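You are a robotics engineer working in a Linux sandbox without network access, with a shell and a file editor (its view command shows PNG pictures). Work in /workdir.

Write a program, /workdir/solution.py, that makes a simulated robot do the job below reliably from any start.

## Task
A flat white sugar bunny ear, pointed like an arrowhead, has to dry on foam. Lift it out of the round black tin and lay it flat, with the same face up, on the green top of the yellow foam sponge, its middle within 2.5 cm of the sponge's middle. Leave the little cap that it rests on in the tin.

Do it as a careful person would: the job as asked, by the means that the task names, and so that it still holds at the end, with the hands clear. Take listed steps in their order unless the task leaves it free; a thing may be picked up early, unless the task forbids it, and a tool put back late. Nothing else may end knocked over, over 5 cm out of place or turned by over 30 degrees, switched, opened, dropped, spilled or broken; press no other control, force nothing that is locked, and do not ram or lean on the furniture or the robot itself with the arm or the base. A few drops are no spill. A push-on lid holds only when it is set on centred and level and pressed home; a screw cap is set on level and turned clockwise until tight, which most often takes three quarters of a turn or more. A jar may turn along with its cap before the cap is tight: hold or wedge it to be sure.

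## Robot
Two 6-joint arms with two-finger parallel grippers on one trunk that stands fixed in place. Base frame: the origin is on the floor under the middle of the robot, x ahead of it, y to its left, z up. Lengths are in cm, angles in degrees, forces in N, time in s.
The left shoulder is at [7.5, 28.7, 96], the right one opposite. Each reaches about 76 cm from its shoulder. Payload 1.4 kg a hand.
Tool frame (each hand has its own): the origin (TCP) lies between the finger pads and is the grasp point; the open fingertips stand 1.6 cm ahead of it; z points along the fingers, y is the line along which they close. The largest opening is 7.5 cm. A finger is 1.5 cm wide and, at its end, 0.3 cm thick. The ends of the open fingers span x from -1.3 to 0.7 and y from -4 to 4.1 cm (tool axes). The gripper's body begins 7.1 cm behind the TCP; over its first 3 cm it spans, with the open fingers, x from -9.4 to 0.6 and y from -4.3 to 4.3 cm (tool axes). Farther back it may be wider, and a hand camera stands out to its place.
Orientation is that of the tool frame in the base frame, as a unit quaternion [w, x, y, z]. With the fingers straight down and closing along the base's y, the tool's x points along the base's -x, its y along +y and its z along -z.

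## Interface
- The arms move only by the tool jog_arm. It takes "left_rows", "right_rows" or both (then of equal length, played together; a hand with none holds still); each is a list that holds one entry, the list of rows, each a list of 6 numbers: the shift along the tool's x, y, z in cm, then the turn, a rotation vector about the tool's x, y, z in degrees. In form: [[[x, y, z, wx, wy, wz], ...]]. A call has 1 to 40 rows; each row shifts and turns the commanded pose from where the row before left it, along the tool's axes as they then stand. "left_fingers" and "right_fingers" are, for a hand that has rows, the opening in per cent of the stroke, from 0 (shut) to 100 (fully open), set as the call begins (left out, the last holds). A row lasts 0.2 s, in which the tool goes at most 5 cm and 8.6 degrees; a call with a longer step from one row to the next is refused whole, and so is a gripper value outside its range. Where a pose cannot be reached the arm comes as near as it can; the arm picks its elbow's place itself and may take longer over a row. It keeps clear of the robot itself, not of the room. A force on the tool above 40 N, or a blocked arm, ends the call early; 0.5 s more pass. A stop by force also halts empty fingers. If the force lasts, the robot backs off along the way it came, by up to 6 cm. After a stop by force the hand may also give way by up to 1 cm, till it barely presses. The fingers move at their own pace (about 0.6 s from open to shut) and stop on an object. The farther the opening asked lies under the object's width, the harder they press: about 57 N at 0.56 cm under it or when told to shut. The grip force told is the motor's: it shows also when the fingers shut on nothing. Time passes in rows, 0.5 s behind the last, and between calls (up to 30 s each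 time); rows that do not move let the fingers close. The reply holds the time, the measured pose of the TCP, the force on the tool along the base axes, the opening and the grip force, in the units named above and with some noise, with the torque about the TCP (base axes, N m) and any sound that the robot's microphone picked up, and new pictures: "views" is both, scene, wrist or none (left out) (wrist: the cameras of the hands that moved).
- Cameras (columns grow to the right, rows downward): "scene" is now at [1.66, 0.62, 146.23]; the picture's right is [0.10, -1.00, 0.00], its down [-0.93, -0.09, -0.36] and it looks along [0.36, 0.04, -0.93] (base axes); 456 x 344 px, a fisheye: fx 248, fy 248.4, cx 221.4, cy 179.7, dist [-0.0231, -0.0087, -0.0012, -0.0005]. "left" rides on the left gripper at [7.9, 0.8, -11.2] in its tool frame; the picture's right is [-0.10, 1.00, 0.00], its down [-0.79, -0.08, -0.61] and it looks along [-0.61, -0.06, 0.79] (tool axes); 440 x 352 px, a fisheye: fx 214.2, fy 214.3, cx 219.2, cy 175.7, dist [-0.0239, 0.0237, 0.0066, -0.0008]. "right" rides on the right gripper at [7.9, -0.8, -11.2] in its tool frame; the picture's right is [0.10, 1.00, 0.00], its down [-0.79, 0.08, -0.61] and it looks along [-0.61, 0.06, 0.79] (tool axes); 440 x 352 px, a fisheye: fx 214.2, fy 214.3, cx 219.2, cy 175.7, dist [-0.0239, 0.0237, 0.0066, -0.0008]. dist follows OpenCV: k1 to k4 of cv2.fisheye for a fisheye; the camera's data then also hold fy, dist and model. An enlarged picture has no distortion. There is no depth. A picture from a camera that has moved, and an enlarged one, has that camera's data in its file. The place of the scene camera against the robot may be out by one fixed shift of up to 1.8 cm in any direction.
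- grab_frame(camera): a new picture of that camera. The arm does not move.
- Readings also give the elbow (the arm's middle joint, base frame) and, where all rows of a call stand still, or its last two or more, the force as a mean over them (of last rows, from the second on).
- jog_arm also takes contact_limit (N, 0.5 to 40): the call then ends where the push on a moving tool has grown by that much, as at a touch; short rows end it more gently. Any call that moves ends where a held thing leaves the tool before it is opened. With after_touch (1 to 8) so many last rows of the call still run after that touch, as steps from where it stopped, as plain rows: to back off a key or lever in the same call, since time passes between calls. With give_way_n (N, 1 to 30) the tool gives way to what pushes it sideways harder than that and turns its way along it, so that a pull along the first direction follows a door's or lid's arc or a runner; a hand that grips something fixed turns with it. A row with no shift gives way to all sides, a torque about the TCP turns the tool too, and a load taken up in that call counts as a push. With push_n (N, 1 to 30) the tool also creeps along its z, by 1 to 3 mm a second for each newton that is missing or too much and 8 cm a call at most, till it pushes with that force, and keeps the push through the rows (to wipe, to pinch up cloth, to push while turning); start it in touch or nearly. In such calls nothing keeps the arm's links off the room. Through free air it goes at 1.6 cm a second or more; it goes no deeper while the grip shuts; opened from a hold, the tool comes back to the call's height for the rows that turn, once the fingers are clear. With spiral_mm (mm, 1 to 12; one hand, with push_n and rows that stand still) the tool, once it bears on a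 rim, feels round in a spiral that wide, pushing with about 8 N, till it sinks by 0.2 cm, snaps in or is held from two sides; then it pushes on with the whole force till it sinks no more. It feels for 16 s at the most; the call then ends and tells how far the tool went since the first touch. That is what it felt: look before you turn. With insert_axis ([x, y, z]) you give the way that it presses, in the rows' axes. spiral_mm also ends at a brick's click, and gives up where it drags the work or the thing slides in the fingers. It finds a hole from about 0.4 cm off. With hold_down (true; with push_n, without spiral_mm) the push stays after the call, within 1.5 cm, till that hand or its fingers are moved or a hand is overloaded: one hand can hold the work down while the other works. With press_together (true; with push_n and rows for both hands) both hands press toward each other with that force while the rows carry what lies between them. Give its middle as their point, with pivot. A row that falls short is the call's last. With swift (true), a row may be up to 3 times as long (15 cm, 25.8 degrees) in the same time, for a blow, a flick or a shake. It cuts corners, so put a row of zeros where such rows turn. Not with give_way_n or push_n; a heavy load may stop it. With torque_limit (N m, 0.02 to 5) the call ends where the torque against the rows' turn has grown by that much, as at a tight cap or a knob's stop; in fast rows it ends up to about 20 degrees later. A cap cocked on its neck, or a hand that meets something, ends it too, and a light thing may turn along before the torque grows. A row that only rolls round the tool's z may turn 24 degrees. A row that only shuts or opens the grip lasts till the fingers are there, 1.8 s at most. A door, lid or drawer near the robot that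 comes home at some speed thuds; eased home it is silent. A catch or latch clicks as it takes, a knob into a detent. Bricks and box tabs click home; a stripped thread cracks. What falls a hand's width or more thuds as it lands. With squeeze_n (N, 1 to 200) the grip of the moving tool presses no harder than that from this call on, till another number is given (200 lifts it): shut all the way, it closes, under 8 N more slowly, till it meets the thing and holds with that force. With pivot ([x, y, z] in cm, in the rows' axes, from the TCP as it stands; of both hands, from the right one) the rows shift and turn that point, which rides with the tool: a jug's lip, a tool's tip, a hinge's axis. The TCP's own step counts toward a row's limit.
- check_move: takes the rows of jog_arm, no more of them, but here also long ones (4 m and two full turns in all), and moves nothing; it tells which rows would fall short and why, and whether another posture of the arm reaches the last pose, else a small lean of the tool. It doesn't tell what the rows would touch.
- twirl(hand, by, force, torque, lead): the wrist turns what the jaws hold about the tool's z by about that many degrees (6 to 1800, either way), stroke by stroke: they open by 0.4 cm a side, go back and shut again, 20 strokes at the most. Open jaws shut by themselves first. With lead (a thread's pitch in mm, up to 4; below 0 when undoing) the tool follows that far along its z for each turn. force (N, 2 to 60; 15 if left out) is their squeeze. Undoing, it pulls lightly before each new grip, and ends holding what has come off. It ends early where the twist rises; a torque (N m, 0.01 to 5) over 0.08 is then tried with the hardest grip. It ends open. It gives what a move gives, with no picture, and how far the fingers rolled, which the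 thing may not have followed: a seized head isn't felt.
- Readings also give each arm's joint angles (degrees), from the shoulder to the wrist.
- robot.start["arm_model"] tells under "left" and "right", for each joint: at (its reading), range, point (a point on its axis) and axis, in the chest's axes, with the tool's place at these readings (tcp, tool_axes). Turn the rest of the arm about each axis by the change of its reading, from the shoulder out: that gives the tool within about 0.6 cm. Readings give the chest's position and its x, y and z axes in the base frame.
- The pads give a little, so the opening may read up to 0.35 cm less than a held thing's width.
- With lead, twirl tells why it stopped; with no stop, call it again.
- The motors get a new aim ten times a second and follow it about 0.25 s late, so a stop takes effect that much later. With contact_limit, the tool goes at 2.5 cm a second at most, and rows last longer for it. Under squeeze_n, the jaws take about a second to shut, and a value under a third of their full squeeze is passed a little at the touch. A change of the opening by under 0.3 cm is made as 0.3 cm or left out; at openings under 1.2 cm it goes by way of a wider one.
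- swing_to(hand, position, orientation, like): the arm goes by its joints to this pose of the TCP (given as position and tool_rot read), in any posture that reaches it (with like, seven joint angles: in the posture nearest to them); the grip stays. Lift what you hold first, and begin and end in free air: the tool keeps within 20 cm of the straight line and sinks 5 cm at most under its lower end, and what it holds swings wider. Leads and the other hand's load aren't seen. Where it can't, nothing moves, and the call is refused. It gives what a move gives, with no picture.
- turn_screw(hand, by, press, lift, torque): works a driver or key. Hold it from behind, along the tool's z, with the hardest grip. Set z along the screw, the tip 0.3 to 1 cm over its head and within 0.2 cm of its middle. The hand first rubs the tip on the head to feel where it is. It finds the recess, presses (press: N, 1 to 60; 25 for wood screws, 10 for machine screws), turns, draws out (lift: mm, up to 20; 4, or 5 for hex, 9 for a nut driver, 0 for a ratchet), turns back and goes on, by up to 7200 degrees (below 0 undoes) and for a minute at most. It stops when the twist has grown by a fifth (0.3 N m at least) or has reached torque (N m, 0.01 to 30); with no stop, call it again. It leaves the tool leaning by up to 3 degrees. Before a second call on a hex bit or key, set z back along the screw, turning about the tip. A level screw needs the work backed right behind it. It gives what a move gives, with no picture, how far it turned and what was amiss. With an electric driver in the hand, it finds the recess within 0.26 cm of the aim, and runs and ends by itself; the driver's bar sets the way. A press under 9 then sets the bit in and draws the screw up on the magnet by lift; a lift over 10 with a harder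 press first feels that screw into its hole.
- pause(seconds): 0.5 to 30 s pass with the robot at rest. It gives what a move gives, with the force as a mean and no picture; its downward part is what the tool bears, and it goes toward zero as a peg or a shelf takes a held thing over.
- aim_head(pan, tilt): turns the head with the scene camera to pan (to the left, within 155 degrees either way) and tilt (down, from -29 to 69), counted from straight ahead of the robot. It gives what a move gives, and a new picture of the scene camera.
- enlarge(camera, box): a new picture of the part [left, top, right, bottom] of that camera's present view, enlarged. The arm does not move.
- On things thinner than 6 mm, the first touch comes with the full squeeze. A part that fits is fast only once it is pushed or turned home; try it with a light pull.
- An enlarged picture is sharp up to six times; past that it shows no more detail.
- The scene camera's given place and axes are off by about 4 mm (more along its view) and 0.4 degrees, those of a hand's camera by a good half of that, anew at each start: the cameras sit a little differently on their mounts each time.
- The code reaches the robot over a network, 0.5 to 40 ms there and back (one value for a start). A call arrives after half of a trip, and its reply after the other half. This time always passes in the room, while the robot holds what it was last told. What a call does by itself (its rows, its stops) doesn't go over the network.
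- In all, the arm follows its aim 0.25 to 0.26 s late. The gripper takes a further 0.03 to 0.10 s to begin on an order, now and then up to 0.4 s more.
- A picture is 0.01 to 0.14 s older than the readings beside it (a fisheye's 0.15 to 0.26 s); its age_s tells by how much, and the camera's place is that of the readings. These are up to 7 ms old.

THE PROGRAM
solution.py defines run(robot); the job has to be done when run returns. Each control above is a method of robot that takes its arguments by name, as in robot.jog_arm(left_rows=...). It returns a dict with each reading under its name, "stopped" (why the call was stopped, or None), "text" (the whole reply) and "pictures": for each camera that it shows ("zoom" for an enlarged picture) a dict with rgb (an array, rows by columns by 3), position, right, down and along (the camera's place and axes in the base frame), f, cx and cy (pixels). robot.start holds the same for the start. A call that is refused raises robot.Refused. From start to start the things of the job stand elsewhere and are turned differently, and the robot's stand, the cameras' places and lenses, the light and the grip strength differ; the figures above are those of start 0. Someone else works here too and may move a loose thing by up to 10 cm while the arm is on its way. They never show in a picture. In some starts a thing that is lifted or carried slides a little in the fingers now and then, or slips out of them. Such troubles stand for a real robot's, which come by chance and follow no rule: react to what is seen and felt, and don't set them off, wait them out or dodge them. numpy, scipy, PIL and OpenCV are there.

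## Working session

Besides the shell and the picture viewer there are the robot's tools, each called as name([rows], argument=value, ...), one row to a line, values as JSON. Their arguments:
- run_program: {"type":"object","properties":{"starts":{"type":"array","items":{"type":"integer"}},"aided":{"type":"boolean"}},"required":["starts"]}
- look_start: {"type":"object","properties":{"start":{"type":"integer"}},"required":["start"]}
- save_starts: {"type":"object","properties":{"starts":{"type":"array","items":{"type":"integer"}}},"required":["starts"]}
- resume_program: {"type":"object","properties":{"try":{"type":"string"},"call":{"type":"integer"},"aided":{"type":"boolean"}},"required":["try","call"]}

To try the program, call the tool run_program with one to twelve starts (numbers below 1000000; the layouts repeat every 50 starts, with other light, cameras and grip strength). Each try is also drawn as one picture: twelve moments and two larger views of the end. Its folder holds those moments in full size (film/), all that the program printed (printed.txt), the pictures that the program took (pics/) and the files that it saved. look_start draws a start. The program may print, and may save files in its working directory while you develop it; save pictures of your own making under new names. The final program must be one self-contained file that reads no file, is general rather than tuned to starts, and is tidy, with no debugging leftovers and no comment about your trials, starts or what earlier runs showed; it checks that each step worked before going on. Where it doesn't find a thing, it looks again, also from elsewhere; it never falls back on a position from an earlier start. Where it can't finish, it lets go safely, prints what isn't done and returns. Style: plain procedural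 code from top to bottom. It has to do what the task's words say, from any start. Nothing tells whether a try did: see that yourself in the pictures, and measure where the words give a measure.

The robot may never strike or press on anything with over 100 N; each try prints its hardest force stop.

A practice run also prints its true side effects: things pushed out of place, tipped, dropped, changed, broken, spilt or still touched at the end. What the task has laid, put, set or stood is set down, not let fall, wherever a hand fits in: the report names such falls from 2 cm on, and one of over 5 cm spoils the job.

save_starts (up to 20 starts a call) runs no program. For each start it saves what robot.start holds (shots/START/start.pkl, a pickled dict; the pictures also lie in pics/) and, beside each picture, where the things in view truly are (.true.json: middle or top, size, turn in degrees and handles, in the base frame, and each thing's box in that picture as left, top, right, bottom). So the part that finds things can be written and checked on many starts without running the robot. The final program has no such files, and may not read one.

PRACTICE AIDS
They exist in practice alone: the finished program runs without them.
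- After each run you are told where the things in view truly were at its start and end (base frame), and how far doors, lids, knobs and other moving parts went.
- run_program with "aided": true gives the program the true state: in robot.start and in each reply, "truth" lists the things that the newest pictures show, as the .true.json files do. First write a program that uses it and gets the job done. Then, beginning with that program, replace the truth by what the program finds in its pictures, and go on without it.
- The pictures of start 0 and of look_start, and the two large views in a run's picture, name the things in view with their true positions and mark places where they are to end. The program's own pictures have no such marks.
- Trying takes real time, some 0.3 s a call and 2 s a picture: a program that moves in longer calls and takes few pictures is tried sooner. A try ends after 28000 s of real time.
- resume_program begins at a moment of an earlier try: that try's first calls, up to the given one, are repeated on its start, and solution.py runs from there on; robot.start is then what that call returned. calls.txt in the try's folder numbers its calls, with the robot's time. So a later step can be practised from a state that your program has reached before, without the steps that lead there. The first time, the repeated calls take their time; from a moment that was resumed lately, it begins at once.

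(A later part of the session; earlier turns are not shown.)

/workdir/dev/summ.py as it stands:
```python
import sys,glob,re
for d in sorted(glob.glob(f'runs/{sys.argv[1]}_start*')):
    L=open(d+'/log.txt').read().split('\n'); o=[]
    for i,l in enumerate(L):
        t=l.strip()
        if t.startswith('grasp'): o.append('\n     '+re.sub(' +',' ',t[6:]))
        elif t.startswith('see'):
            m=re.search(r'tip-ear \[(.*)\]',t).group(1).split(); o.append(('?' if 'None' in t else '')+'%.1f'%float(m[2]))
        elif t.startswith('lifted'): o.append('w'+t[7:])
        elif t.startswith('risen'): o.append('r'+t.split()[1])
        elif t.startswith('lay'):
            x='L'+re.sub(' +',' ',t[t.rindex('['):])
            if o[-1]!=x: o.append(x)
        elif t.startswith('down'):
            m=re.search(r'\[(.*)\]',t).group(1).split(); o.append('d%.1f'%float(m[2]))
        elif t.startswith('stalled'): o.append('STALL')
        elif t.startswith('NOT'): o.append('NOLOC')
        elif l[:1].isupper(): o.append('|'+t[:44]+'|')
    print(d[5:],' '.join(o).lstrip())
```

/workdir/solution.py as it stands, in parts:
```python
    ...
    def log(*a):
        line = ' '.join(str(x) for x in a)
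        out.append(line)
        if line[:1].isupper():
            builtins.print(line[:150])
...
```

```bash
cd /workdir && python dev/summ.py 052 | cut -c1-260; for s in 408 422; do grep -v located runs/052_start$s/log.txt | cut -c1-150 | sed -n '/Dropped/,$p' | head -14; done
```

```text
052_start400 right 2.14 [90. 22.5 0. ] slack 7.2 0.9 0.5 -0.1 -0.7 -0.9 w3.41 r3.41 |Dropped at 0.43 [51.5   2.84 87.26]| 
     left 25.78 [246. 45. 0.] slack 11.8 ?1.1 ?0.3 ?-0.1 ?-0.2 |The fingers did not close on the ear alone.| 
     left 22.47 [180. 45. 0.] slack 8.3 ?-0.1 ?-0.1 ?-0.1 ?-0.1 ?-0.1 ?-0.1 ?-0.1 w2.05 r2.05 7.7 4.5 2.6 0.8 -0.1 -0.7 -0.8 L[47.22 41. ] d1.4 d1.0 d0.9 d-0.1 
     left 0.17 [ 0. 10. 0.] slack 9.5 |Done: the ear lies pink face up on the spong|
052_start401 NOLOC 
     right 2.59 [90. 22.5 0. ] slack 9.5 0.8 -0.1 -0.7 -0.9 w3.41 r3.41 |Dropped at 0.54 [47.56  7.25 87.1 ]| 
     left 1.45 [180. 7.5 0. ] slack 2.8 1.5 0.8 0.1 0.1 0.1 0.1 w2.05 r2.05 L[-14.73 8. ] d1.6 d0.9 d0.3 |Done: the ear lies pink face up on the spong|
052_start402 left 0.71 [270. 20. 0.] slack 7.3 0.8 -0.1 -0.6 -1.0 w3.42 r3.42 |Dropped at 0.48 [39.13 10.12 86.46]| 
     left 10.58 [ 15. -10. 0.] slack 9.7 1.6 ?0.8 ?0.3 ?0.3 w2.06 r2.06 L[-17.28 8. ] d1.8 d0.9 d0.3 |Done: the ear lies pink face up on the spong|
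052_start403 right 1.21 [90. 20. 0.] slack 7.3 0.9 -0.2 -0.7 -0.7 w3.4 r3.4 |Dropped at 0.63 [50.53 -0.66 87.2 ]| ?1.4 ?1.0 ?0.6 ?0.2 ?0.2 ?0.2 ?0.2 |The fingers did not close on the ear alone.| |The right hand stopped early: out of reach| ?1.3 ?0.8 ?0.5 ?0.1 
     right 17.31 [30. 7.5 0. ] slack 2.0 ?1.4 ?0.9 ?0.1 ?0.1 w2.05 r2.05 
     left 7.96 [195. 30. 0.] slack 7.1 1.6 1.1 0.6 0.2 0.2 0.2 0.1 w2.07 r2.07 L[-29.5 32. ] d1.7 d0.8 d0.2 |Done: the ear lies pink face up on the spong|
052_start405 right 5.46 [90. 25. -5.] slack 3.3 1.3 -0.1 -0.7 -0.8 w3.39 r3.39 |Dropped at 0.42 [51.65  6.02 86.84]| 
     left 3.71 [ 0. 27.5 0. ] slack 6.4 ?1.4 ?0.3 ?0.0 ?-0.1 ?-0.1 w2.08 r2.08 L[-8.79 29. ] d1.8 d0.9 d0.3 
     left 0.23 [ 0. 12.5 0. ] slack 9.3 
     left 0.23 [ 0. 12.5 0. ] slack 9.2 ?1.2 ?0.5 ?0.0 ?-0.1 ?-0.3 w2.06 r2.06 8.1 4.5 2.5 0.9 -0.1 -0.6 -0.6 L[50.35 56. ] d1.6 d0.8 d0.2 |Done: the ear lies pink face up on the spong|
052_start407 right 9.17 [90. 25. -5.] slack 9.2 0.9 -0.1 -0.6 -0.8 w3.39 r3.39 |Dropped at 0.25 [54.46 -0.82 86.91]| 
     right 17.97 [150. 20. 0.] slack 3.4 ?1.4 ?0.8 ?0.5 ?-0.0 ?-0.1 |The right hand stopped early: stopped in row| w0.0 r0.0 
     right 15.14 [165. 22.5 0. ] slack 6.4 ?1.4 ?0.3 ?0.0 ?0.0 ?0.0 ?-0.1 w2.09 r2.09 8.0 4.5 2.3 0.8 -0.3 -0.6 -0.6 L[-9.58 26. ] d1.8 d1.0 d0.2 |Done: the ear lies pink face up on the spong|
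052_start408 left 1.91 [270. 22.5 5. ] slack 2.7 1.2 0.5 -0.2 -0.5 -0.8 w3.38 r3.38 |Dropped at 0.88 [54.36 23.77 86.72]| |Neither hand can get at the ear.| |Neither hand can get at the ear.| |Neither hand can get at the ear.| |Neither hand can get at the ear.
052_start413 right 1.88 [90. 20. 0.] slack 6.5 0.8 -0.0 -0.7 -1.0 w3.42 r3.42 |Dropped at 0.35 [52.05 -6.19 86.83]| 
     right 10.67 [-45. 0. 0.] slack 3.8 ?1.4 ?0.9 ?0.5 ?0.2 ?0.2 ?0.2 ?0.1 w1.81 r1.81 L[45.41 20. ] d2.0 d0.3 
     left 1.47 [180. 12.5 0. ] slack 8.0 ?1.4 ?0.3 ?-0.0 ?-0.1 w2.05 r2.05 10.1 6.6 4.6 0.9 0.4 0.3 0.3 -0.1 -0.7 -0.7 L[49.4 29. ] d1.9 d0.9 d0.2 |Done: the ear lies pink face up on the spong|
052_start418 right 1.71 [90. 22.5 0. ] slack 7.8 0.8 -0.0 -0.7 -0.9 w3.42 r3.42 |Dropped at 0.7 [43.67 14.2  87.25]| 
     left 0.36 [ 0. 12.5 0. ] slack 10.6 ?1.4 ?0.3 ?0.0 ?0.0 ?0.0 ?-0.0 w2.09 r2.09 7.4 4.3 2.5 0.8 -0.1 -0.7 -0.8 L[53.54 35. ] d1.8 d1.4 d-0.1 |Done: the ear lies pink face up on the spong|
052_start422 right 2.52 [90. 25. -5.] slack 7.8 0.9 -0.1 -0.6 -0.6 w3.39 r3.36 |Dropped at 0.43 [50.54  1.93 86.97]| |Neither hand can get at the ear.| |Neither hand can get at the ear.| |Neither hand can get at the ear.| |Neither hand can get at the ear.| |Ne
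052_start424 right 2.27 [90. 25. 0.] slack 6.5 1.0 0.5 0.3 0.1 -0.6 -0.8 w3.39 r3.42 |Dropped at 0.24 [52.72  2.21 86.95]| 
     right 5.06 [180. 17.5 0. ] slack 6.6 1.4 1.2 1.1 0.4 0.1 0.1 0.1 0.1 w2.05 r2.05 L[27.67 38. ] d2.0 d-0.3 
     left 3.3 [180. 17.5 0. ] slack 2.0 ?0.9 ?0.4 ?0.1 ?-0.1 ?-0.1 w2.05 r2.08 L[-23.56 20. ] d1.7 d1.0 d0.3 
     left 0.72 [180. 15. 0.] slack 7.9 
     left 0.72 [180. 15. 0.] slack 7.9 ?1.4 ?0.3 ?-0.1 ?-0.3 w2.08 r2.08 8.7 4.5 2.3 0.7 0.2 -0.2 -0.9 -0.9 |The right hand stopped early: stopped in row| L[44.36 32. ] 
     right 8.84 [ 0. -10. 0.] slack 3.0 ?1.5 ?0.8 ?0.2 ?0.2 w2.08 r2.08 L[-28.3 8. ] d1.8 d0.8 d0.2 
     right 2.15 [ 0. 17.5 0. ] slack 14.9 ?1.3 ?0.8 ?0.8 ?0.6 ?0.4 ?-0.1 ?-0.0 |The fingers did not close on the ear alone.| 
     right 1.09 [ 0. 15. 0.] slack 14.5 ?1.2 ?0.3 ?-0.1 ?-0.1 w2.05 r2.05 8.4 4.5 2.3 0.9 0.2 0.2 -0.2 -0.9 -0.9 |The left hand stopped early: stopped in row | L[-23.6 26. ] 
     left 6.72 [180. 17.5 0. ] slack 1.7 1.3 1.0 0.1 0.0 w2.05 r2.05 L[-23.61 20. ] d1.8 d0.9 d0.3 |Done: the ear lies pink face up on the spong|
052_start428 right 1.6 [90. 22.5 0. ] slack 9.8 0.8 -0.1 -0.6 -0.9 w3.4 r3.4 |Dropped at 0.52 [56.3  -5.4  87.15]| 
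     right 5.5 [180. 2.5 0. ] slack 4.2 ?1.1 ?0.3 ?0.0 ?-0.0 |The fingers did not close on the ear alone.| 
     right 1.98 [180. 10. 0.] slack 10.7 1.4 0.3 0.1 0.2 0.1 0.1 w2.08 r2.08 L[33.8 32. ] d1.9 d-0.3 |Done: the ear lies pink face up on the spong|
Dropped at 0.88 [54.36 23.77 86.72]
      tin score 0.47 0.15
      cap area 7.5 r 1.66 [51.99 -2.42 77.5 ]
      ear scores [0.46 0.94 0.93 0.6  0.62 0.49]
      pink 0.24
   scene tin [52.28 -2.6  83.5 ] sponge [54.62 23.06 79.2   1.3 ] ear [55.78 19.32 76.    7.28  0.    0.  ] True
   plan [54.62 23.06 79.2   1.3 ] [inf inf]
   plan [46.64 13.12 76.  ] [inf inf]
Neither hand can get at the ear.
      tin score 0.47 0.14
      cap area 7.5 r 1.65 [51.98 -2.42 77.5 ]
      ear scores [0.36 0.96 0.9  0.57 0.58 0.49]
      pink 0.24
   scene tin [52.28 -2.6  83.5 ] sponge [54.57 23.06 79.2   1.29] ear [55.77 19.32 76.    7.28  0.    0.  ] True
Dropped at 0.43 [50.54  1.93 86.97]
      tin score 0.56 0.24
      cap area 7.3 r 1.65 [ 51.14 -13.94  77.5 ]
      ear scores [0.76 0.79 0.   0.93 0.88 0.44]
      pink 0.23
   scene tin [ 51.68 -14.    83.5 ] sponge [49.58 14.92 79.2   3.14] ear [51.76 -2.87 76.    6.22  0.    0.  ] True
   plan [49.58 14.92 79.2   3.14] [inf inf]
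   plan [40.88 -0.32 76.  ] [inf inf]
Neither hand can get at the ear.
      tin score 0.55 0.23
      cap area 7.3 r 1.64 [ 51.14 -13.94  77.5 ]
      ear scores [0.74 0.78 0.33 0.96 0.88 0.44]
      pink 0.22
   scene tin [ 51.68 -14.    83.5 ] sponge [49.58 14.92 79.2   3.14] ear [51.76 -2.87 76.    6.22  0.    0.  ] True
```

```bash
cd /workdir && grep -v "located\|tin score\|cap area" runs/052_start424/log.txt | sed 's/the commanded pose is now the measured one//g' | cut -c1-290 | sed -n '/Dropped/,$p' | head -150
```

```text
Dropped at 0.24 [52.72  2.21 86.95]
      ear scores [0.67 0.75 0.   0.99 0.96 0.  ]
      pink 0.24
   scene tin [51.92 -6.44 83.5 ] sponge [53.57 13.87 79.2   1.16] ear [50.05 -5.   76.4   4.72  0.    0.  ] True
   plan [53.57 13.87 79.2   1.16] [15.57  4.46]
   approach 89.0 [49.86 -4.88 76.27  4.69 -0.    0.  ] 1.0
      pink 0.25
   grasp right 5.06 [180.   17.5   0. ] slack 6.6
   approach 88.0 [50.   -4.98 76.51  4.68 -0.    0.  ] 1.0
      pink 0.29
   approach 82.4 [49.99 -5.   76.35  4.68 -0.    0.  ] 1.0
      pink 0.29
   approach 79.4 [50.01 -4.97 76.48  4.68 -0.01  0.  ] 1.0
      pink 0.28
      see [50.   -4.91 76.33  4.69 -0.    0.  ] 1.0 w 3.52 tip-ear [ 0.11 -0.07  1.42]
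      see [49.97 -4.9  76.36  4.69 -0.    0.  ] 1.0 w 3.52 tip-ear [ 0.13 -0.03  1.16]
      see [49.99 -4.92 76.36  4.69 -0.    0.  ] 1.0 w 3.52 tip-ear [0.08 0.13 1.13]
      see [49.98 -4.93 76.35  4.69 -0.    0.  ] 1.0 w 3.52 tip-ear [-0.05  0.23  0.43]
      see [49.99 -4.92 76.31  4.69 -0.    0.  ] 1.0 w 3.52 tip-ear [-0.08  0.21  0.09]
      see [50.   -4.93 76.29  4.69 -0.   -0.  ] 1.0 w 3.52 tip-ear [-0.08  0.21  0.09]
      see [50.   -4.95 76.26  4.69 -0.01 -0.  ] 1.0 w 3.52 tip-ear [-0.08  0.2   0.09]
      see [49.81 -4.93 76.23  4.74 -0.01  0.  ] 1.0 w 2.05 tip-ear [-0.04  0.21  0.13]
   lifted 2.05
   risen 2.05 [49.42 -4.94 86.14]
   lay 3.3 [53.57 13.87 79.2 ] [27.67 38.  ]
      sponge [53.56 13.64 79.2   1.15] w 2.05
   lay 3.3 [53.57 13.87 79.2 ] [27.67 38.  ]
      sponge [53.35 13.3  79.2   1.14] w 2.05
      down [0.31 0.37 2.02] 2.05
      down [-0.06 -0.02 -0.35] 2.05
      ear scores [0.44 0.49 0.   0.6  0.99 0.97]
      pink -0.01
   scene tin [52.04 -6.44 83.5 ] sponge [48.43 11.5  79.2   1.19] ear [55.35  9.81 76.    3.62  0.    0.  ] False
   plan [48.43 11.5  79.2   1.19] [ 3.36 24.59]
      tips left 0 68 [0.79 0.02 1.41]
   approach 89.0 [55.07  9.81 76.46  3.61 -0.02 -0.  ] 1.0
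      pink 0.0
   grasp left 3.3 [180.   17.5   0. ] slack 2.0
   approach 88.0 [55.33  9.86 75.99  3.61 -0.02  0.  ] 1.0
      pink 0.04
   approach 82.0 [55.55  9.94 75.71  3.61 -0.04  0.  ] 1.0
      pink 0.03
   approach 79.0 [55.38  9.82 75.96  3.61 -0.05  0.  ] 1.0
      pink 0.06
      see None 0 w 3.49 tip-ear [-0.19  0.05  0.95]
      see None 0 w 3.49 tip-ear [-0.05  0.01  0.41]
      see None 0 w 3.49 tip-ear [ 0.19 -0.11  0.05]
      see None 0 w 3.49 tip-ear [ 0.23 -0.12 -0.06]
      see None 0 w 2.05 tip-ear [ 0.11 -0.02 -0.08]
   lifted 2.05
   risen 2.08 [52.61 11.13 86.07]
   lay 0.26 [48.43 11.5  79.2 ] [-23.56  20.  ]
      sponge [48.45 11.58 79.2   1.19] w 2.08
   lay 0.27 [48.43 11.5  79.2 ] [-23.56  20.  ]
      sponge [48.3  11.56 79.2   1.18] w 2.08
      down [0.02 0.01 1.68] 2.08
      down [ 0.11 -0.04  1.01] 2.08
      down [-0.07  0.03  0.31] 2.08
      ear scores [0.44 0.47 0.   0.54 0.93 0.97]
      pink 0.02
   scene tin [52.16 -6.44 83.5 ] sponge [48.41 11.5  79.2   1.18] ear [48.53 11.59 79.2   2.7   0.    0.  ] False
   plan [48.41 11.5  79.2   1.18] [0.72 7.89]
   approach 89.0 [48.5  11.57 79.33  2.71 -0.04 -0.  ] 1.0
      pink -0.0
   grasp left 0.72 [180.  15.   0.] slack 7.9
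   approach 88.0 [48.55 11.58 79.11  2.71 -0.04 -0.  ] 1.0
      pink 0.01
   approach 85.2 [48.54 11.6  79.14  2.71 -0.05 -0.  ] 1.0
      pink 0.01
   approach 82.2 [48.53 11.57 79.24  2.71 -0.06 -0.  ] 1.0
      pink 0.01
   plan [48.41 11.5  79.2   1.18] [0.73 7.89]
   approach 89.0 [48.5  11.57 79.3   2.71 -0.04 -0.  ] 1.0
      pink 0.0
   grasp left 0.72 [180.  15.   0.] slack 7.9
   approach 88.0 [48.55 11.63 79.25  2.71 -0.03 -0.  ] 1.0
      pink 0.0
   approach 85.2 [48.59 11.59 79.08  2.72 -0.05 -0.  ] 1.0
      pink -0.0
   approach 82.2 [48.5  11.55 79.16  2.72 -0.06  0.  ] 1.0
      pink 0.01
      see None 0 w 3.39 tip-ear [0.02 0.04 1.37]
      see None 0 w 3.39 tip-ear [-0.03  0.05  0.32]
      see None 0 w 3.39 tip-ear [-0.06  0.04 -0.07]
      see None 0 w 2.08 tip-ear [-0.    0.04 -0.27]
   lifted 2.08
   risen 2.08 [48.32 11.68 86.18]
      see [46.62 94.94  5.76  3.09  0.04  0.16] 0.94 w 4.74 tip-ear [2.05 0.55 8.67]
      see [46.62 94.9   5.64  3.09  0.05  0.17] 0.93 w 4.74 tip-ear [0.18 0.27 4.53]
      see [46.71 94.88  5.64  3.09  0.06  0.17] 0.93 w 4.74 tip-ear [0.1  0.21 2.33]
      see [46.74 94.85  5.62  3.09  0.05  0.17] 0.93 w 4.74 tip-ear [-0.19  0.42  0.69]
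      see [46.78 94.84  5.64  3.09  0.05  0.17] 0.92 w 4.74 tip-ear [-0.12  0.45  0.22]
      see [46.79 94.84  5.65  3.09  0.06  0.17] 0.92 w 4.74 tip-ear [-0.15  0.54 -0.23]
      see [46.81 94.89  5.67  3.08  0.06  0.17] 0.92 w 4.74 tip-ear [-0.09  0.48 -0.94]
      see [46.7  94.87  5.68  3.07  0.06  0.17] 0.92 w 3.39 tip-ear [ 0.01  0.42 -0.95]
The right hand stopped early: stopped in row 23 (right hand): the held thing left the tool; 
       ['t: 258.5', "right joints allow a turn about the tool's z of: [110.0, -130.0]", 'heard: thud', 'stopped in row 23 (right hand): the held thing left the tool; '] [27.9, -2.2, 0.0, 119.7, 7.2, 91.2, 7.4] tip [45.57 -7.46 97.02] slack 16.100331498203573 15.752093093624058
   lay 0.89 [48.41 11.5  79.2 ] [44.36 32.  ]
      ear scores [0.43 0.47 0.28 0.49 0.94 0.  ]
      pink 0.01
   scene tin [52.04 -6.44 83.5 ] sponge [48.08 11.63 79.2   1.2 ] ear [51.08 -0.07 76.4   5.08  0.    0.  ] False
   plan [48.08 11.63 79.2   1.2 ] [inf 8.7]
   approach 89.0 [50.97 -0.09 76.62  5.06  0.   -0.  ] 0.89
      pink 0.01
   grasp right 8.84 [  0. -10.   0.] slack 3.0
   approach 88.0 [51.05  0.09 76.45  5.07  0.   -0.  ] 0.94
      pink 0.0
   approach 82.4 [51.04 -0.01 76.31  5.07  0.01 -0.  ] 0.89
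      pink 0.0
   approach 79.4 [51.06 -0.08 76.35  5.07  0.02 -0.  ] 0.9
      pink 0.0
      see None 0 w 3.52 tip-ear [-0.29  1.26  1.47]
      see None 0 w 3.52 tip-ear [-0.34  1.34  0.78]
      see None 0 w 3.52 tip-ear [-0.43  1.29  0.24]
      see None 0 w 2.08 tip-ear [-0.53  1.29  0.24]
   lifted 2.08
   risen 2.08 [49.27  0.2  85.95]
   lay 4.87 [ 40.88 -19.52  76.  ] [-28.3   8. ]
   lay 4.87 [ 40.88 -19.52  76.  ] [-28.3   8. ]
      down [-0.06 -0.16  1.8 ] 2.08
      down [-0.08 -0.1   0.8 ] 2.08
      down [-0.09 -0.04  0.18] 2.08
      ear scores [0.46 0.47 0.35 1.   0.97 0.  ]
      pink -0.02
   scene tin [52.16 -6.44 83.5 ] sponge [48.07 11.61 79.2   1.19] ear [ 40.75 -19.62  76.     5.77   0.     0.  ] False
   plan [48.07 11.61 79.2   1.19] [6.1  1.98]
   approach 89.0 [ 40.59 -19.51  76.44   5.78   0.01  -0.  ] 1.0
      pink -0.0
   grasp right 2.15 [ 0.  17.5  0. ] slack 14.9
   approach 88.0 [ 40.79 -19.54  75.99   5.78   0.03  -0.  ] 1.0
      pink 0.02
   approach 82.0 [ 40.71 -19.61  75.76   5.78   0.05  -0.  ] 1.0
      pink -0.0
   approach 79.0 None 0
      see None 0 w 3.39 tip-ear [-0.98  0.4   1.34]
      see None 0 w 3.39 tip-ear [-0.96  0.41  0.83]
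      see None 0 w 3.39 tip-ear [-0.98  0.35  0.76]
      see None 0 w 3.39 tip-ear [-0.97  0.34  0.64]
      see None 0 w 3.39 tip-ear [-0.89  0.4   0.42]
      see None 0 w 3.39 tip-ear [-0.8   0.42 -0.06]
      see None 0 w 0.0 tip-ear [-0.48  0.41 -0.02]
The fingers did not close on the ear alone.
      ear scores [0.43 0.53 0.   0.99 0.74 0.  ]
      pink -0.05
   scene tin [52.16 -6.44 83.5 ] sponge [48.08 11.62 79.2   1.19] ear [ 41.28 -28.07  76.     5.69   0.     0.  ] False
   plan [48.08 11.62 79.2   1.19] [ inf 1.01]
   approach 89.0 [ 41.15 -27.92  76.49   5.71   0.01  -0.  ] 1.0
      pink 0.01
   grasp right 1.09 [ 0. 15.  0.] slack 14.5
   approach 88.0 [ 41.33 -28.02  75.99   5.7    0.03  -0.  ] 1.0
```

```bash
cd /workdir && grep -v "located\|tin score\|cap area" runs/052_start405/log.txt | cut -c1-150 | sed -n '/Dropped/,$p' | head -18;  grep -v "located\|tin score\|cap area" runs/052_start400/log.txt | cut -c1-150 | tail -22
```

```text
Dropped at 0.42 [51.65  6.02 86.84]
      ear scores [0.46 0.46 0.   0.47 0.9  0.88]
      pink -0.01
   scene tin [ 55.16 -11.96  83.5 ] sponge [50.08 23.16 79.2   1.66] ear [52.88  3.14 76.    5.25  0.    0.  ] False
   plan [50.08 23.16 79.2   1.66] [ 3.93 18.62]
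      tips left 0 68 [0.32 0.04 1.88]
   approach 89.0 [52.8   3.21 76.31  5.25  0.04 -0.  ] 1.0
      pink 0.05
   grasp left 3.71 [ 0.  27.5  0. ] slack 6.4
   approach 88.0 [52.89  3.09 76.06  5.25  0.05 -0.  ] 1.0
      pink 0.01
   approach 82.0 [52.89  3.08 75.89  5.26  0.05 -0.  ] 1.0
      pink 0.0
   approach 79.0 [52.83  3.16 76.05  5.26  0.05 -0.  ] 1.0
      pink 0.01
      see None 0 w 3.49 tip-ear [-0.25  0.49  1.37]
      see None 0 w 3.49 tip-ear [-0.38  0.54  0.27]
      see None 0 w 3.49 tip-ear [-0.33  0.49  0.01]
   lay 2.2 [50.47 18.06 79.2 ] [47.22 41.  ]
      sponge [50.33 17.98 79.2   0.45] w 3.38
   lay 2.2 [50.47 18.06 79.2 ] [47.22 41.  ]
      sponge [50.25 17.9  79.2   0.46] w 3.38
      down [-0.03 -0.1   1.43] 3.38
      down [ 0.06 -0.02  1.01] 3.38
      down [0.25 0.36 0.87] 3.38
      down [ 0.18  0.27 -0.11] 3.38
      ear scores [0.53 0.   0.   0.53 0.81 0.72]
      pink 0.02
   scene tin [ 53.12 -17.6   83.5 ] sponge [50.24 18.28 79.2   0.46] ear [50.43 18.27 79.2   5.34  0.    0.  ] False
   plan [50.24 18.28 79.2   0.46] [ 0.16 15.72]
   approach 89.0 [50.43 18.2  79.14  5.34  0.    0.  ] 1.0
      pink 0.17
   grasp left 0.17 [ 0. 10.  0.] slack 9.5
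   approach 88.0 [50.42 18.21 79.19  5.34  0.    0.  ] 1.0
      pink 0.16
   approach 85.2 [50.41 18.26 79.25  5.34 -0.    0.  ] 1.0
      pink 0.21
   approach 82.2 [50.39 18.28 79.28  5.34  0.    0.  ] 1.0
      pink 0.29
Done: the ear lies pink face up on the sponge, 0.2 cm from its middle.
```

```bash
cd /workdir && sed -n 60,92p runs/052_start424/calls.txt | tr '\n' ';'; ls runs/052_start424/film; python - <<'E'
import glob,re
import numpy as np
up=[];dn=[]
for d in sorted(glob.glob('runs/03[4-9]_*')+glob.glob('runs/04[0-6]_*')+glob.glob('runs/05[12]_*')):
    L=open(d+'/log.txt').read().split('\n'); cur=[]; prev=''
    for l in L+['   plan']:
        t=l.strip()
        if t.startswith('pink') and prev.startswith('approach'): cur.append(float(t.split()[1]))
        if t.startswith(('plan','tin score')) and cur:
            (up if np.median(cur)>0.05 else dn).append(max(cur)); cur=[]
        prev=t
print(sorted(up)[:15],sorted(dn)[-15:])
E
```

```text
60 73.0 s enlarge;61 74.2 s jog_arm;62 74.2 s enlarge;63 75.4 s jog_arm;64 75.4 s enlarge;65 76.8 s jog_arm;66 76.8 s enlarge;67 78.1 s jog_arm;68 78.1 s enlarge;69 79.3 s jog_arm;70 79.3 s enlarge;71 80.5 s jog_arm;72 80.5 s enlarge;73 83.1 s jog_arm;74 83.1 s enlarge;75 85.6 s jog_arm;76 87.5 s jog_arm;77 91.0 s jog_arm;78 91.0 s grab_frame;79 92.8 s jog_arm;80 92.8 s grab_frame;81 95.7 s jog_arm;82 97.6 s jog_arm;83 99.3 s jog_arm;84 100.4 s jog_arm;85 102.3 s jog_arm;86 107.6 s jog_arm;87 108.6 s aim_head;88 108.7 s enlarge;89 108.7 s enlarge;90 108.7 s enlarge;91 115.6 s grab_frame;92 116.0 s grab_frame;00_0s.png
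01_26s.png
02_52s.png
03_80s.png
04_108s.png
05_133s.png
06_165s.png
07_213s.png
08_272s.png
09_357s.png
10_438s.png
11_493s.png
[0.16, 0.19, 0.2, 0.22, 0.24, 0.25, 0.25, 0.26, 0.27, 0.27, 0.28, 0.28, 0.28, 0.29, 0.29] [0.01, 0.01, 0.01, 0.01, 0.01, 0.01, 0.01, 0.01, 0.02, 0.02, 0.03, 0.04, 0.05, 0.06, 0.07]
```

```bash
cd /workdir; wc -l dev/main.py; sed -n 1,380p dev/main.py
```

```text
1034 dev/main.py
"""Lift the sugar bunny ear off its cap in the tin and lay it on the sponge.

Lengths are in cm.  Places are given in the frame of the scene camera's map of
the table top; each hand finds its true pose in that map with its own camera.
The ear's pose is the middle of its underside (x, y, z), then its yaw, nose-up
pitch and roll in radians.
"""
import cv2
import numpy as np
from scipy.ndimage import map_coordinates
from scipy.optimize import least_squares
from scipy.spatial.transform import Rotation
np.set_printoptions(suppress=True, precision=2, linewidth=200)  # DBG

# The things of the job.
TABLE_Z = 76.0
RIM_Z, TIN_FLOOR_Z, CAP_TOP_Z = TABLE_Z + 7.5, TABLE_Z + 0.4, TABLE_Z + 1.5
TIN_RADIUS, TIN_WALL = 10.4, 0.6
SPONGE_SIZE, SPONGE_TOP_Z = np.array([9.0, 6.0]), TABLE_Z + 3.2
CAP_RADIUS, EAR_THICKNESS = 1.35, 0.4
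EAR_TAPER = 0.295
EAR_RIM = (1.735, 1.045, 0.17)      # outlines: half length, half width, height above the underside
PINK_INSET = (1.23, 0.737, 0.4)

# How far each part of the ear's pose may stray from the guess, per pixel of misfit.
FAR_OFF = np.array([9, 9, 0.01, 3, 0.01, 0.01])
LYING = np.array([9, 9, 30, 3, 0.008, 0.008])
HELD = np.array([9, 9, 30, 3, 0.1, 0.1])

# The gripper and the arm; points are in tool axes.
STROKE, FINGER_WIDTH, SQUEEZE = 7.5, 1.5, 4.0
DEEP, SHALLOW = 0.55, 0.0           # how far the fingertips aim past the ear: in the air, on a flat top
TIP = np.array([0.6, 0.0, 1.62])    # midway between the fingertips' corners on the camera's side
TIP_SPAN = 8.36                     # over the open fingers' backs, 0.8 cm behind their ends
HAND_BALLS = np.array(                # the hand as balls (x, y, z, radius), the camera first
    [(8.6, 0, -12.2, 2.1), (5.0, 0, -12.5, 1.2), (2.0, 0, -12.5, 1.2), (-4.4, 0, -12, 3.3)]
    + [(x, side * y, z, radius) for side in (-1, 1) for x, y, z, radius in (
        (-0.2, 2.2, 0.2, 0.7), (-1.0, 2.4, -2.3, 1.4), (-3.3, 2.6, -3.3, 1.2), (-1.3, 3.2, -5.8, 2.1),
        (-4.8, 3.2, -5.8, 2.1), (-8.3, 3.2, -6.6, 2.1), (-0.9, 2.8, -8.6, 1.6))])
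WRIST, WRIST_LINK, UPPER_ARM, FOREARM = np.array([-4.4, 0, -16.67]), 7.37, 26.4, 25.2
BEND_LIMIT, ROLL_LIMIT = 102, 118

UP, FARTHEST_X = np.array([0.0, 0.0, 1.0]), 78
CARRY_Z, TAKER_TILT = RIM_Z + 3.5, np.radians(25)
MAP_CORNER, MAP_SHAPE, MAP_STEP = np.array([14.0, -56.0]), (600, 930), 0.12


# ---------------------------------------------------------------- cameras

def camera_axes(pic):
    return np.array([pic['right'], pic['down'], pic['along']])


def stretch(pic, angle):
    return 1 + sum(k * angle ** (2 * i + 2) for i, k in enumerate(pic['dist']))


def project(pic, points):
    """Pixel columns and rows of points in space."""
    x, y, z = np.moveaxis((np.asarray(points) - pic['position']) @ camera_axes(pic).T, -1, 0)
    if 'dist' in pic:
        radius = np.maximum(np.hypot(x, y), 1e-9)
        angle = np.minimum(np.arctan2(radius, z), 1.5)
        scale = angle * stretch(pic, angle) / radius
    else:
        scale = 1 / np.maximum(z, 1e-3)
    return np.stack([pic['cx'] + pic['f'] * x * scale,
                     pic['cy'] + pic.get('fy', pic['f']) * y * scale], -1)


def on_level(pic, pixels, z):
    """Where the rays of pixels meet the level z."""
    flat = (np.asarray(pixels, float) - [pic['cx'], pic['cy']]) / [pic['f'], pic.get('fy', pic['f'])]
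    if 'dist' in pic:
        radius = np.maximum(np.linalg.norm(flat, axis=-1, keepdims=True), 1e-9)
        flat *= np.tan(np.minimum(radius / stretch(pic, radius), 1.5)) / radius
    rays = np.concatenate([flat, np.ones_like(flat[..., :1])], -1) @ camera_axes(pic)
    return pic['position'] + rays * (z - pic['position'][2]) / np.minimum(rays[..., 2:], -1e-3)


def sample(pic, points):
    """The picture's colours at a grid of points in space; black outside the picture."""
    pixels = np.clip(project(pic, points), -9, 9999).astype(np.float32)
    return cv2.remap(pic['rgb'], pixels[..., 0], pixels[..., 1], cv2.INTER_CUBIC)


def map_points(cells, z):
    xy = MAP_CORNER + MAP_STEP * np.asarray(cells, float)
    return np.concatenate([xy, np.full_like(xy[..., :1], z)], -1)


def map_grid(z):
    return map_points(np.stack(np.meshgrid(*map(np.arange, MAP_SHAPE)), -1), z)


def top_view(pics, z):
    """The pictures laid together on the level z, as seen from straight above."""
    points = map_grid(z)
    view, best = np.zeros(points.shape, np.uint8), np.zeros(points.shape[:2])
    for pic in pics:
        pixels = project(pic, points)
        inside = np.minimum(pixels, np.array(pic['rgb'].shape[1::-1]) - 1 - pixels).min(-1) - 1
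        view[inside > best] = sample(pic, points)[inside > best]
        best = np.maximum(best, inside)
    return view


def enlarge_at(robot, camera, lens, point, half):
    """An enlarged picture about a point; lens is the camera's whole view as it now stands."""
    size = np.array(lens['rgb'].shape[1::-1])
    middle = np.clip(np.round(project(lens, point)), half, size - half)
    box = [int(v) for v in (*(middle - half), *(middle + half))]
    return robot.enlarge(camera=camera, box=box)['pictures']['zoom']


# ---------------------------------------------------------------- finding the ear

def heading(yaw):
    return np.array([np.cos(yaw), np.sin(yaw), 0.0])


def turn_by(vector):
    return cv2.Rodrigues(np.array(vector, float))[0]


def apart(a, b):
    """The level distance between places."""
    return np.linalg.norm(a[..., :2] - b[..., :2], axis=-1)


def outline(pose, shape):
    """Points round the ear's rim or its pink inset."""
    length, width, height = shape
    t = np.linspace(0, 2 * np.pi, 72, endpoint=False)
    points = np.c_[length * np.cos(t), width * np.sin(t) * (1 - EAR_TAPER * np.cos(t)), 0 * t + height]
    return pose[:3] + Rotation.from_euler('ZYX', pose[3:] * [1, -1, 1]).apply(points)


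def egg_guesses(pic, mask, shape, level):
    """Poses on a level that lay the shape over blobs of about its size, each with the blob's size."""
    mask = cv2.morphologyEx(mask.astype(np.uint8), cv2.MORPH_OPEN, np.ones((2, 2)))
    for contour in cv2.findContours(mask, cv2.RETR_LIST, cv2.CHAIN_APPROX_NONE)[0]:
        if len(contour) < 16:
            continue
        edge = on_level(pic, contour[:, 0], level + shape[2])
        origin = edge.mean(0)
        ring = (edge - origin)[:, :2].astype(np.float32)
        area = cv2.contourArea(ring)
        size = np.sqrt(area / (np.pi * shape[0] * shape[1]))
        if not 0.62 < size < 1.55 or area < 0.85 * cv2.contourArea(cv2.convexHull(ring)):
            continue
        centre, _, angle = cv2.fitEllipse(ring)
        for yaw in np.radians(angle + np.array([90, 270])):
            middle = origin + [*centre, 0] + shape[0] * EAR_TAPER / 4 * heading(yaw)
            yield np.array([*middle[:2], level, yaw, 0, 0]), size


def pinkness(pic):
    rgb = cv2.GaussianBlur(pic['rgb'].astype(np.float32), (0, 0), 0.7)
    return (rgb[..., 0] - rgb[..., 1:].mean(-1)) / (rgb[..., 0] + 5)


def whiteness(pic):
    return np.log(cv2.GaussianBlur(pic['rgb'][..., 2].astype(np.float32), (0, 0), 0.7) + 15)


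def read_off(image, pixels):
    return map_coordinates(image, [pixels[..., 1], pixels[..., 0]], order=1, mode='nearest', output=float)


def inset_edges(pic, pink, lines):
    """Where each line across the inset's outline turns from pink to white, and whether it does."""
    profile = read_off(pink, lines)
    inner = profile[:, :8].mean(1)
    outer = np.minimum(np.median(profile[:, -12:], 1), profile[:, -12:].min(1) + 0.03)
    step = np.argmax(profile < ((inner + outer) / 2)[:, None], 1) - 0.5
    green = read_off(pic['rgb'][..., 1], lines)
    return step, (inner - outer > 0.05) & (outer < 0.27) & (green[:, 24:32].mean(1) > green[:, 9:17].mean(1))


def rim_edges(pic, white, lines):
    """Where each line across the ear's rim darkens most sharply, and whether that is an edge."""
    profile = read_off(white, lines)
    fall = profile[:, :-8] - profile[:, 8:]
    return fall.argmax(1) + 4, fall.max(1) > 0.3


def fit_outline(pic, image, shape, pose, leeway):
    """Fit the rim or the inset, each part of pose held by its leeway; gives a 0..1 score and the pose."""
    first = pose
    for _ in range(6):
        pixels = project(pic, outline(pose, shape))
        along = np.roll(pixels, -1, 0) - np.roll(pixels, 1, 0)
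        normals = along[:, ::-1] * [1, -1] / np.maximum(np.linalg.norm(along, axis=1), 1e-6)[:, None]
        normals *= np.sign(np.sum(normals * (pixels - pixels.mean(0))))
        stride = normals * max(0.0043 * np.sqrt(cv2.contourArea(pixels.astype(np.float32))), 0.35 * (shape is EAR_RIM))
        lines = pixels[:, None] + np.arange(-20, 21)[:, None] * stride[:, None]
        steps, found = (rim_edges if shape is EAR_RIM else inset_edges)(pic, image, lines)
        edges = pixels + (steps[:, None] - 20) * stride
        if found.sum() < 20:
            return 0, pose

        def misses(trial):
            gaps = np.sum((project(pic, outline(trial, shape)) - edges) * normals, 1)
            return np.r_[gaps[found], (trial - first) / leeway]
        pose = least_squares(misses, pose, loss='soft_l1', f_scale=0.7, xtol=1e-5).x
    cm_per_pixel = np.linalg.norm(pose[:3] - pic['position']) / pic['f']
    near = max(0.7, (0.04 if shape is EAR_RIM else 0.025) / cm_per_pixel)
    return np.sum(np.abs(misses(pose)[:-6]) < near) / len(found), pose


def fit_ear(pic, shape, level, leeway):
    """The best fit of the ear's white rim or of its pink inset near a level: (score, pose)."""
    if shape is EAR_RIM:
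        image = whiteness(pic)
        masks = (image > np.log(least) for least in (120, 90, 160, 65, 200, 235, 50))
    else:
        image, lit = pinkness(pic), pic['rgb'][..., 1:].min(-1) > 20
        masks = ((image > least) & lit for least in (0.2, 0.15, 0.25, 0.11, 0.3, 0.08))
    best_score, best = 0, None
    for mask in masks:
        for pose, size in egg_guesses(pic, mask, shape, level):
            if leeway is not FAR_OFF:
                pose[:3] = pic['position'] + (pose[:3] - pic['position']) / size
            score, pose = fit_outline(pic, image, shape, pose, leeway)
            if score > best_score and pose[0] < FARTHEST_X and abs(pose[2] - level) < 4:
                best_score, best = score, pose
        if best_score > 0.85:
            break
    return best_score, best


def shows_pink(pic, ear):
    """Whether the ear's upper face is pinker than its border, and not merely browner as in a shadow."""
    red, green, blue = np.moveaxis(cv2.GaussianBlur(pic['rgb'].astype(np.float32), (0, 0), 0.7), -1, 0)
    magenta, inset = (red + blue - 2 * green) / (red + 5), outline(ear, PINK_INSET)
    middle = inset.mean(0)
    inner, border = (read_off(magenta, project(pic, middle + (inset - middle) * k)) for k in (0.7, 1.2))
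    print('      pink', (np.percentile(inner, 75) - np.median(border)).round(2))  # DBG
    return np.percentile(inner, 75) - np.median(border) > 0.045


# ---------------------------------------------------------------- finding the rest

def greenness(pics, z):
    view = cv2.GaussianBlur(top_view(pics, z), (0, 0), 1.5).astype(np.float32)
    return (view[..., 1] - np.maximum(view[..., 0], view[..., 2])) / (view[..., 1] + 10)


def find_sponge(pics):
    """The middle of the sponge's green top and the yaw of its long side, or None."""
    green = greenness(pics, SPONGE_TOP_Z)
    best, best_miss = None, 2.5
    for least in (0.12, 0.18, 0.24):
        mask = cv2.morphologyEx((green > least).astype(np.uint8), cv2.MORPH_OPEN, np.ones((5, 5)))
        for contour in cv2.findContours(mask, cv2.RETR_EXTERNAL, cv2.CHAIN_APPROX_SIMPLE)[0]:
            centre, sides, angle = cv2.minAreaRect(contour)
            miss = np.abs(np.sort(sides)[::-1] * MAP_STEP - SPONGE_SIZE).sum()
            if miss < best_miss and cv2.contourArea(cv2.convexHull(contour)) > 0.8 * np.prod(sides):
                yaw = np.radians(angle + 90 * (sides[0] < sides[1]))
                best, best_miss = np.r_[map_points(centre, SPONGE_TOP_Z), yaw], miss
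    return best


def find_tin(pics):
    """The middle of the tin's rim, or None: a circle of edges round a plain inside."""
    shade = np.log(cv2.GaussianBlur(top_view(pics, RIM_Z)[..., 0].astype(np.float32), (0, 0), 1.0) + 10)
    dx, dy = cv2.Sobel(shade, -1, 1, 0) / 8, cv2.Sobel(shade, -1, 0, 1) / 8
    strength = dx ** 2 + dy ** 2 + 0.01 ** 2
    x, y = np.meshgrid(*[np.arange(-92, 93) * MAP_STEP] * 2)
    ring = np.abs(np.hypot(x, y) - TIN_RADIUS + 0.15) < 0.25
    disc = np.hypot(x, y) < TIN_RADIUS - 1
    angle = 2 * np.arctan2(y, x)
    edged = (cv2.filter2D((dx ** 2 - dy ** 2) / strength, -1, ring * np.cos(angle) / ring.sum())
             + cv2.filter2D(2 * dx * dy / strength, -1, ring * np.sin(angle) / ring.sum()))
    plain = cv2.filter2D((strength < 0.02 ** 2).astype(np.float32), -1, disc / disc.sum())
    _, score, _, cell = cv2.minMaxLoc(edged * plain)
    print('      tin score', round(score, 2), np.sort((edged * plain)[apart(map_grid(0), map_points(cell, 0)) > 5])[-1].round(2))  # DBG
    return map_points(cell, RIM_Z) if score > 0.3 else None


def find_cap(pics, tin):
    """The middle of the green cap's top in the tin, or None."""
    level = CAP_TOP_Z - 0.3
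    green = (greenness(pics, level) > 0.12) & (apart(map_grid(level), tin) < TIN_RADIUS - 0.3)
    patch = cv2.dilate(green.astype(np.uint8), np.ones((19, 19)))
    count, labels = cv2.connectedComponents(patch)
    if count < 2:
        return None
    cells = np.argwhere(green & (labels == np.bincount(labels[green]).argmax()))[:, ::-1]
    centre, radius = cv2.minEnclosingCircle(cells.astype(np.float32))
    print('      cap area', round(len(cells) * MAP_STEP ** 2, 1), 'r', round(radius * MAP_STEP, 2), map_points(centre, CAP_TOP_Z))  # DBG
    return map_points(centre, CAP_TOP_Z) if len(cells) * MAP_STEP ** 2 > 3 else None


def bare_spots(view):
    """Places where the table is bare for some way round: reddish grain and nothing green or pale."""
    red, green, blue = np.moveaxis(cv2.GaussianBlur(view.astype(np.float32), (0, 0), 3), -1, 0)
    grain = red > 1.35 * green + 3
    if not grain.any():
        return []
    other = (green > 1.15 * red + 3) | (blue > 2.2 * np.median(blue[grain]))
    reach = cv2.getStructuringElement(cv2.MORPH_ELLIPSE, (75, 75))
    bare = cv2.erode((cv2.morphologyEx(grain.astype(np.uint8), cv2.MORPH_CLOSE, reach) > 0) * ~other * np.uint8(1), reach)
    return map_grid(TABLE_Z)[::16, ::16][bare[::16, ::16] > 0]


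def grain_marks(view):
    points, marks = cv2.SIFT_create(contrastThreshold=0.01).detectAndCompute(view[..., 0].copy(), None)
    return np.array([point.pt for point in points]), marks


# ---------------------------------------------------------------- knowing where a hand is

def tool_axes(yaw, tilt, cant=0):
    """Fingers closing across the heading yaw, leant from straight down: forward by tilt, sideways by cant."""
    (cy, ct), (sy, st) = np.cos([yaw, tilt]), np.sin([yaw, tilt])
    axes = np.array([[-cy * ct, -sy, cy * st], [-sy * ct, cy, sy * st], [-st, 0, -ct]])
    return turn_by(cant * heading(yaw)) @ axes


def read_pose(reply, name):
    w, x, y, z = reply[name + '_tool_rot']
    return np.array(reply[name + '_position'], float), Rotation.from_quat([x, y, z, w]).as_matrix()


def new_hand(start, name):
    """What is known of a hand; 'shift' and 'twist' at its wrist lead from its read pose to its true one."""
    position, axes = read_pose(start, name)
    lens = start['pictures'][name]
    pivot, shoulder = np.array(start['arm_model'][name]['point'][:2]) + start['chest position']
    return {'name': name, 'side': 1 if name == 'left' else -1,
            'pivot': np.array([*pivot[:2], shoulder[2]]), 'shoulder_out': apart(pivot, shoulder),
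            'read': (position, axes), 'aim': (position, axes), 'width': STROKE,
            'shift': np.zeros(3), 'twist': np.zeros(3), 'tip': TIP, 'tip_seen': False, 'frame': np.eye(3), 'lens': lens,
            'eye': axes.T @ (lens['position'] - position), 'eye_axes': camera_axes(lens) @ axes}


def bearing(hand, point):
    return np.arctan2(*(point - hand['pivot'])[1::-1])


def wrist_roll(hand, wrist, axes):
    across = heading(bearing(hand, wrist) + np.pi / 2) @ axes
    return np.arctan2(across[0], across[1])


def twist_at(hand, wrist, axes):
    """The twist as a turn in tool axes; it arises before the last joint, so it does not roll with the tool."""
    return turn_by(hand['twist'] @ turn_by([0, 0, wrist_roll(hand, wrist, axes)]))


def true_pose(hand):
    """The place of the fingertips and the tool's axes, in the frame that the hand works in."""
    position, axes = hand['read']
    wrist = position + axes @ WRIST + hand['shift']
    axes = axes @ twist_at(hand, wrist, axes)
    return (wrist + axes @ (hand['tip'] - WRIST)) @ hand['frame'], hand['frame'].T @ axes


def pose_to_read(hand, tip, axes):
    tip, axes = hand['frame'] @ tip, hand['frame'] @ axes
    wrist = tip + axes @ (WRIST - hand['tip'])
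    rough = axes @ twist_at(hand, wrist, axes).T
    axes = axes @ twist_at(hand, wrist, rough).T
    return wrist - hand['shift'] - axes @ WRIST, axes


def placed(hand, pic):
    """A hand camera's picture with the camera's true place and axes."""
    tip, axes = true_pose(hand)
    right, down, along = hand['eye_axes'] @ axes.T
    return dict(pic, position=tip + axes @ (hand['eye'] - hand['tip']), right=right, down=down, along=along)


def take_in(hand, pic):
    """Update the hand's read pose from its picture, whose data are finer than the readings."""
    axes = Rotation.from_matrix(camera_axes(pic).T @ hand['eye_axes']).as_matrix()
    hand['read'] = pic['position'] - axes @ hand['eye'], axes
    return placed(hand, pic)
```

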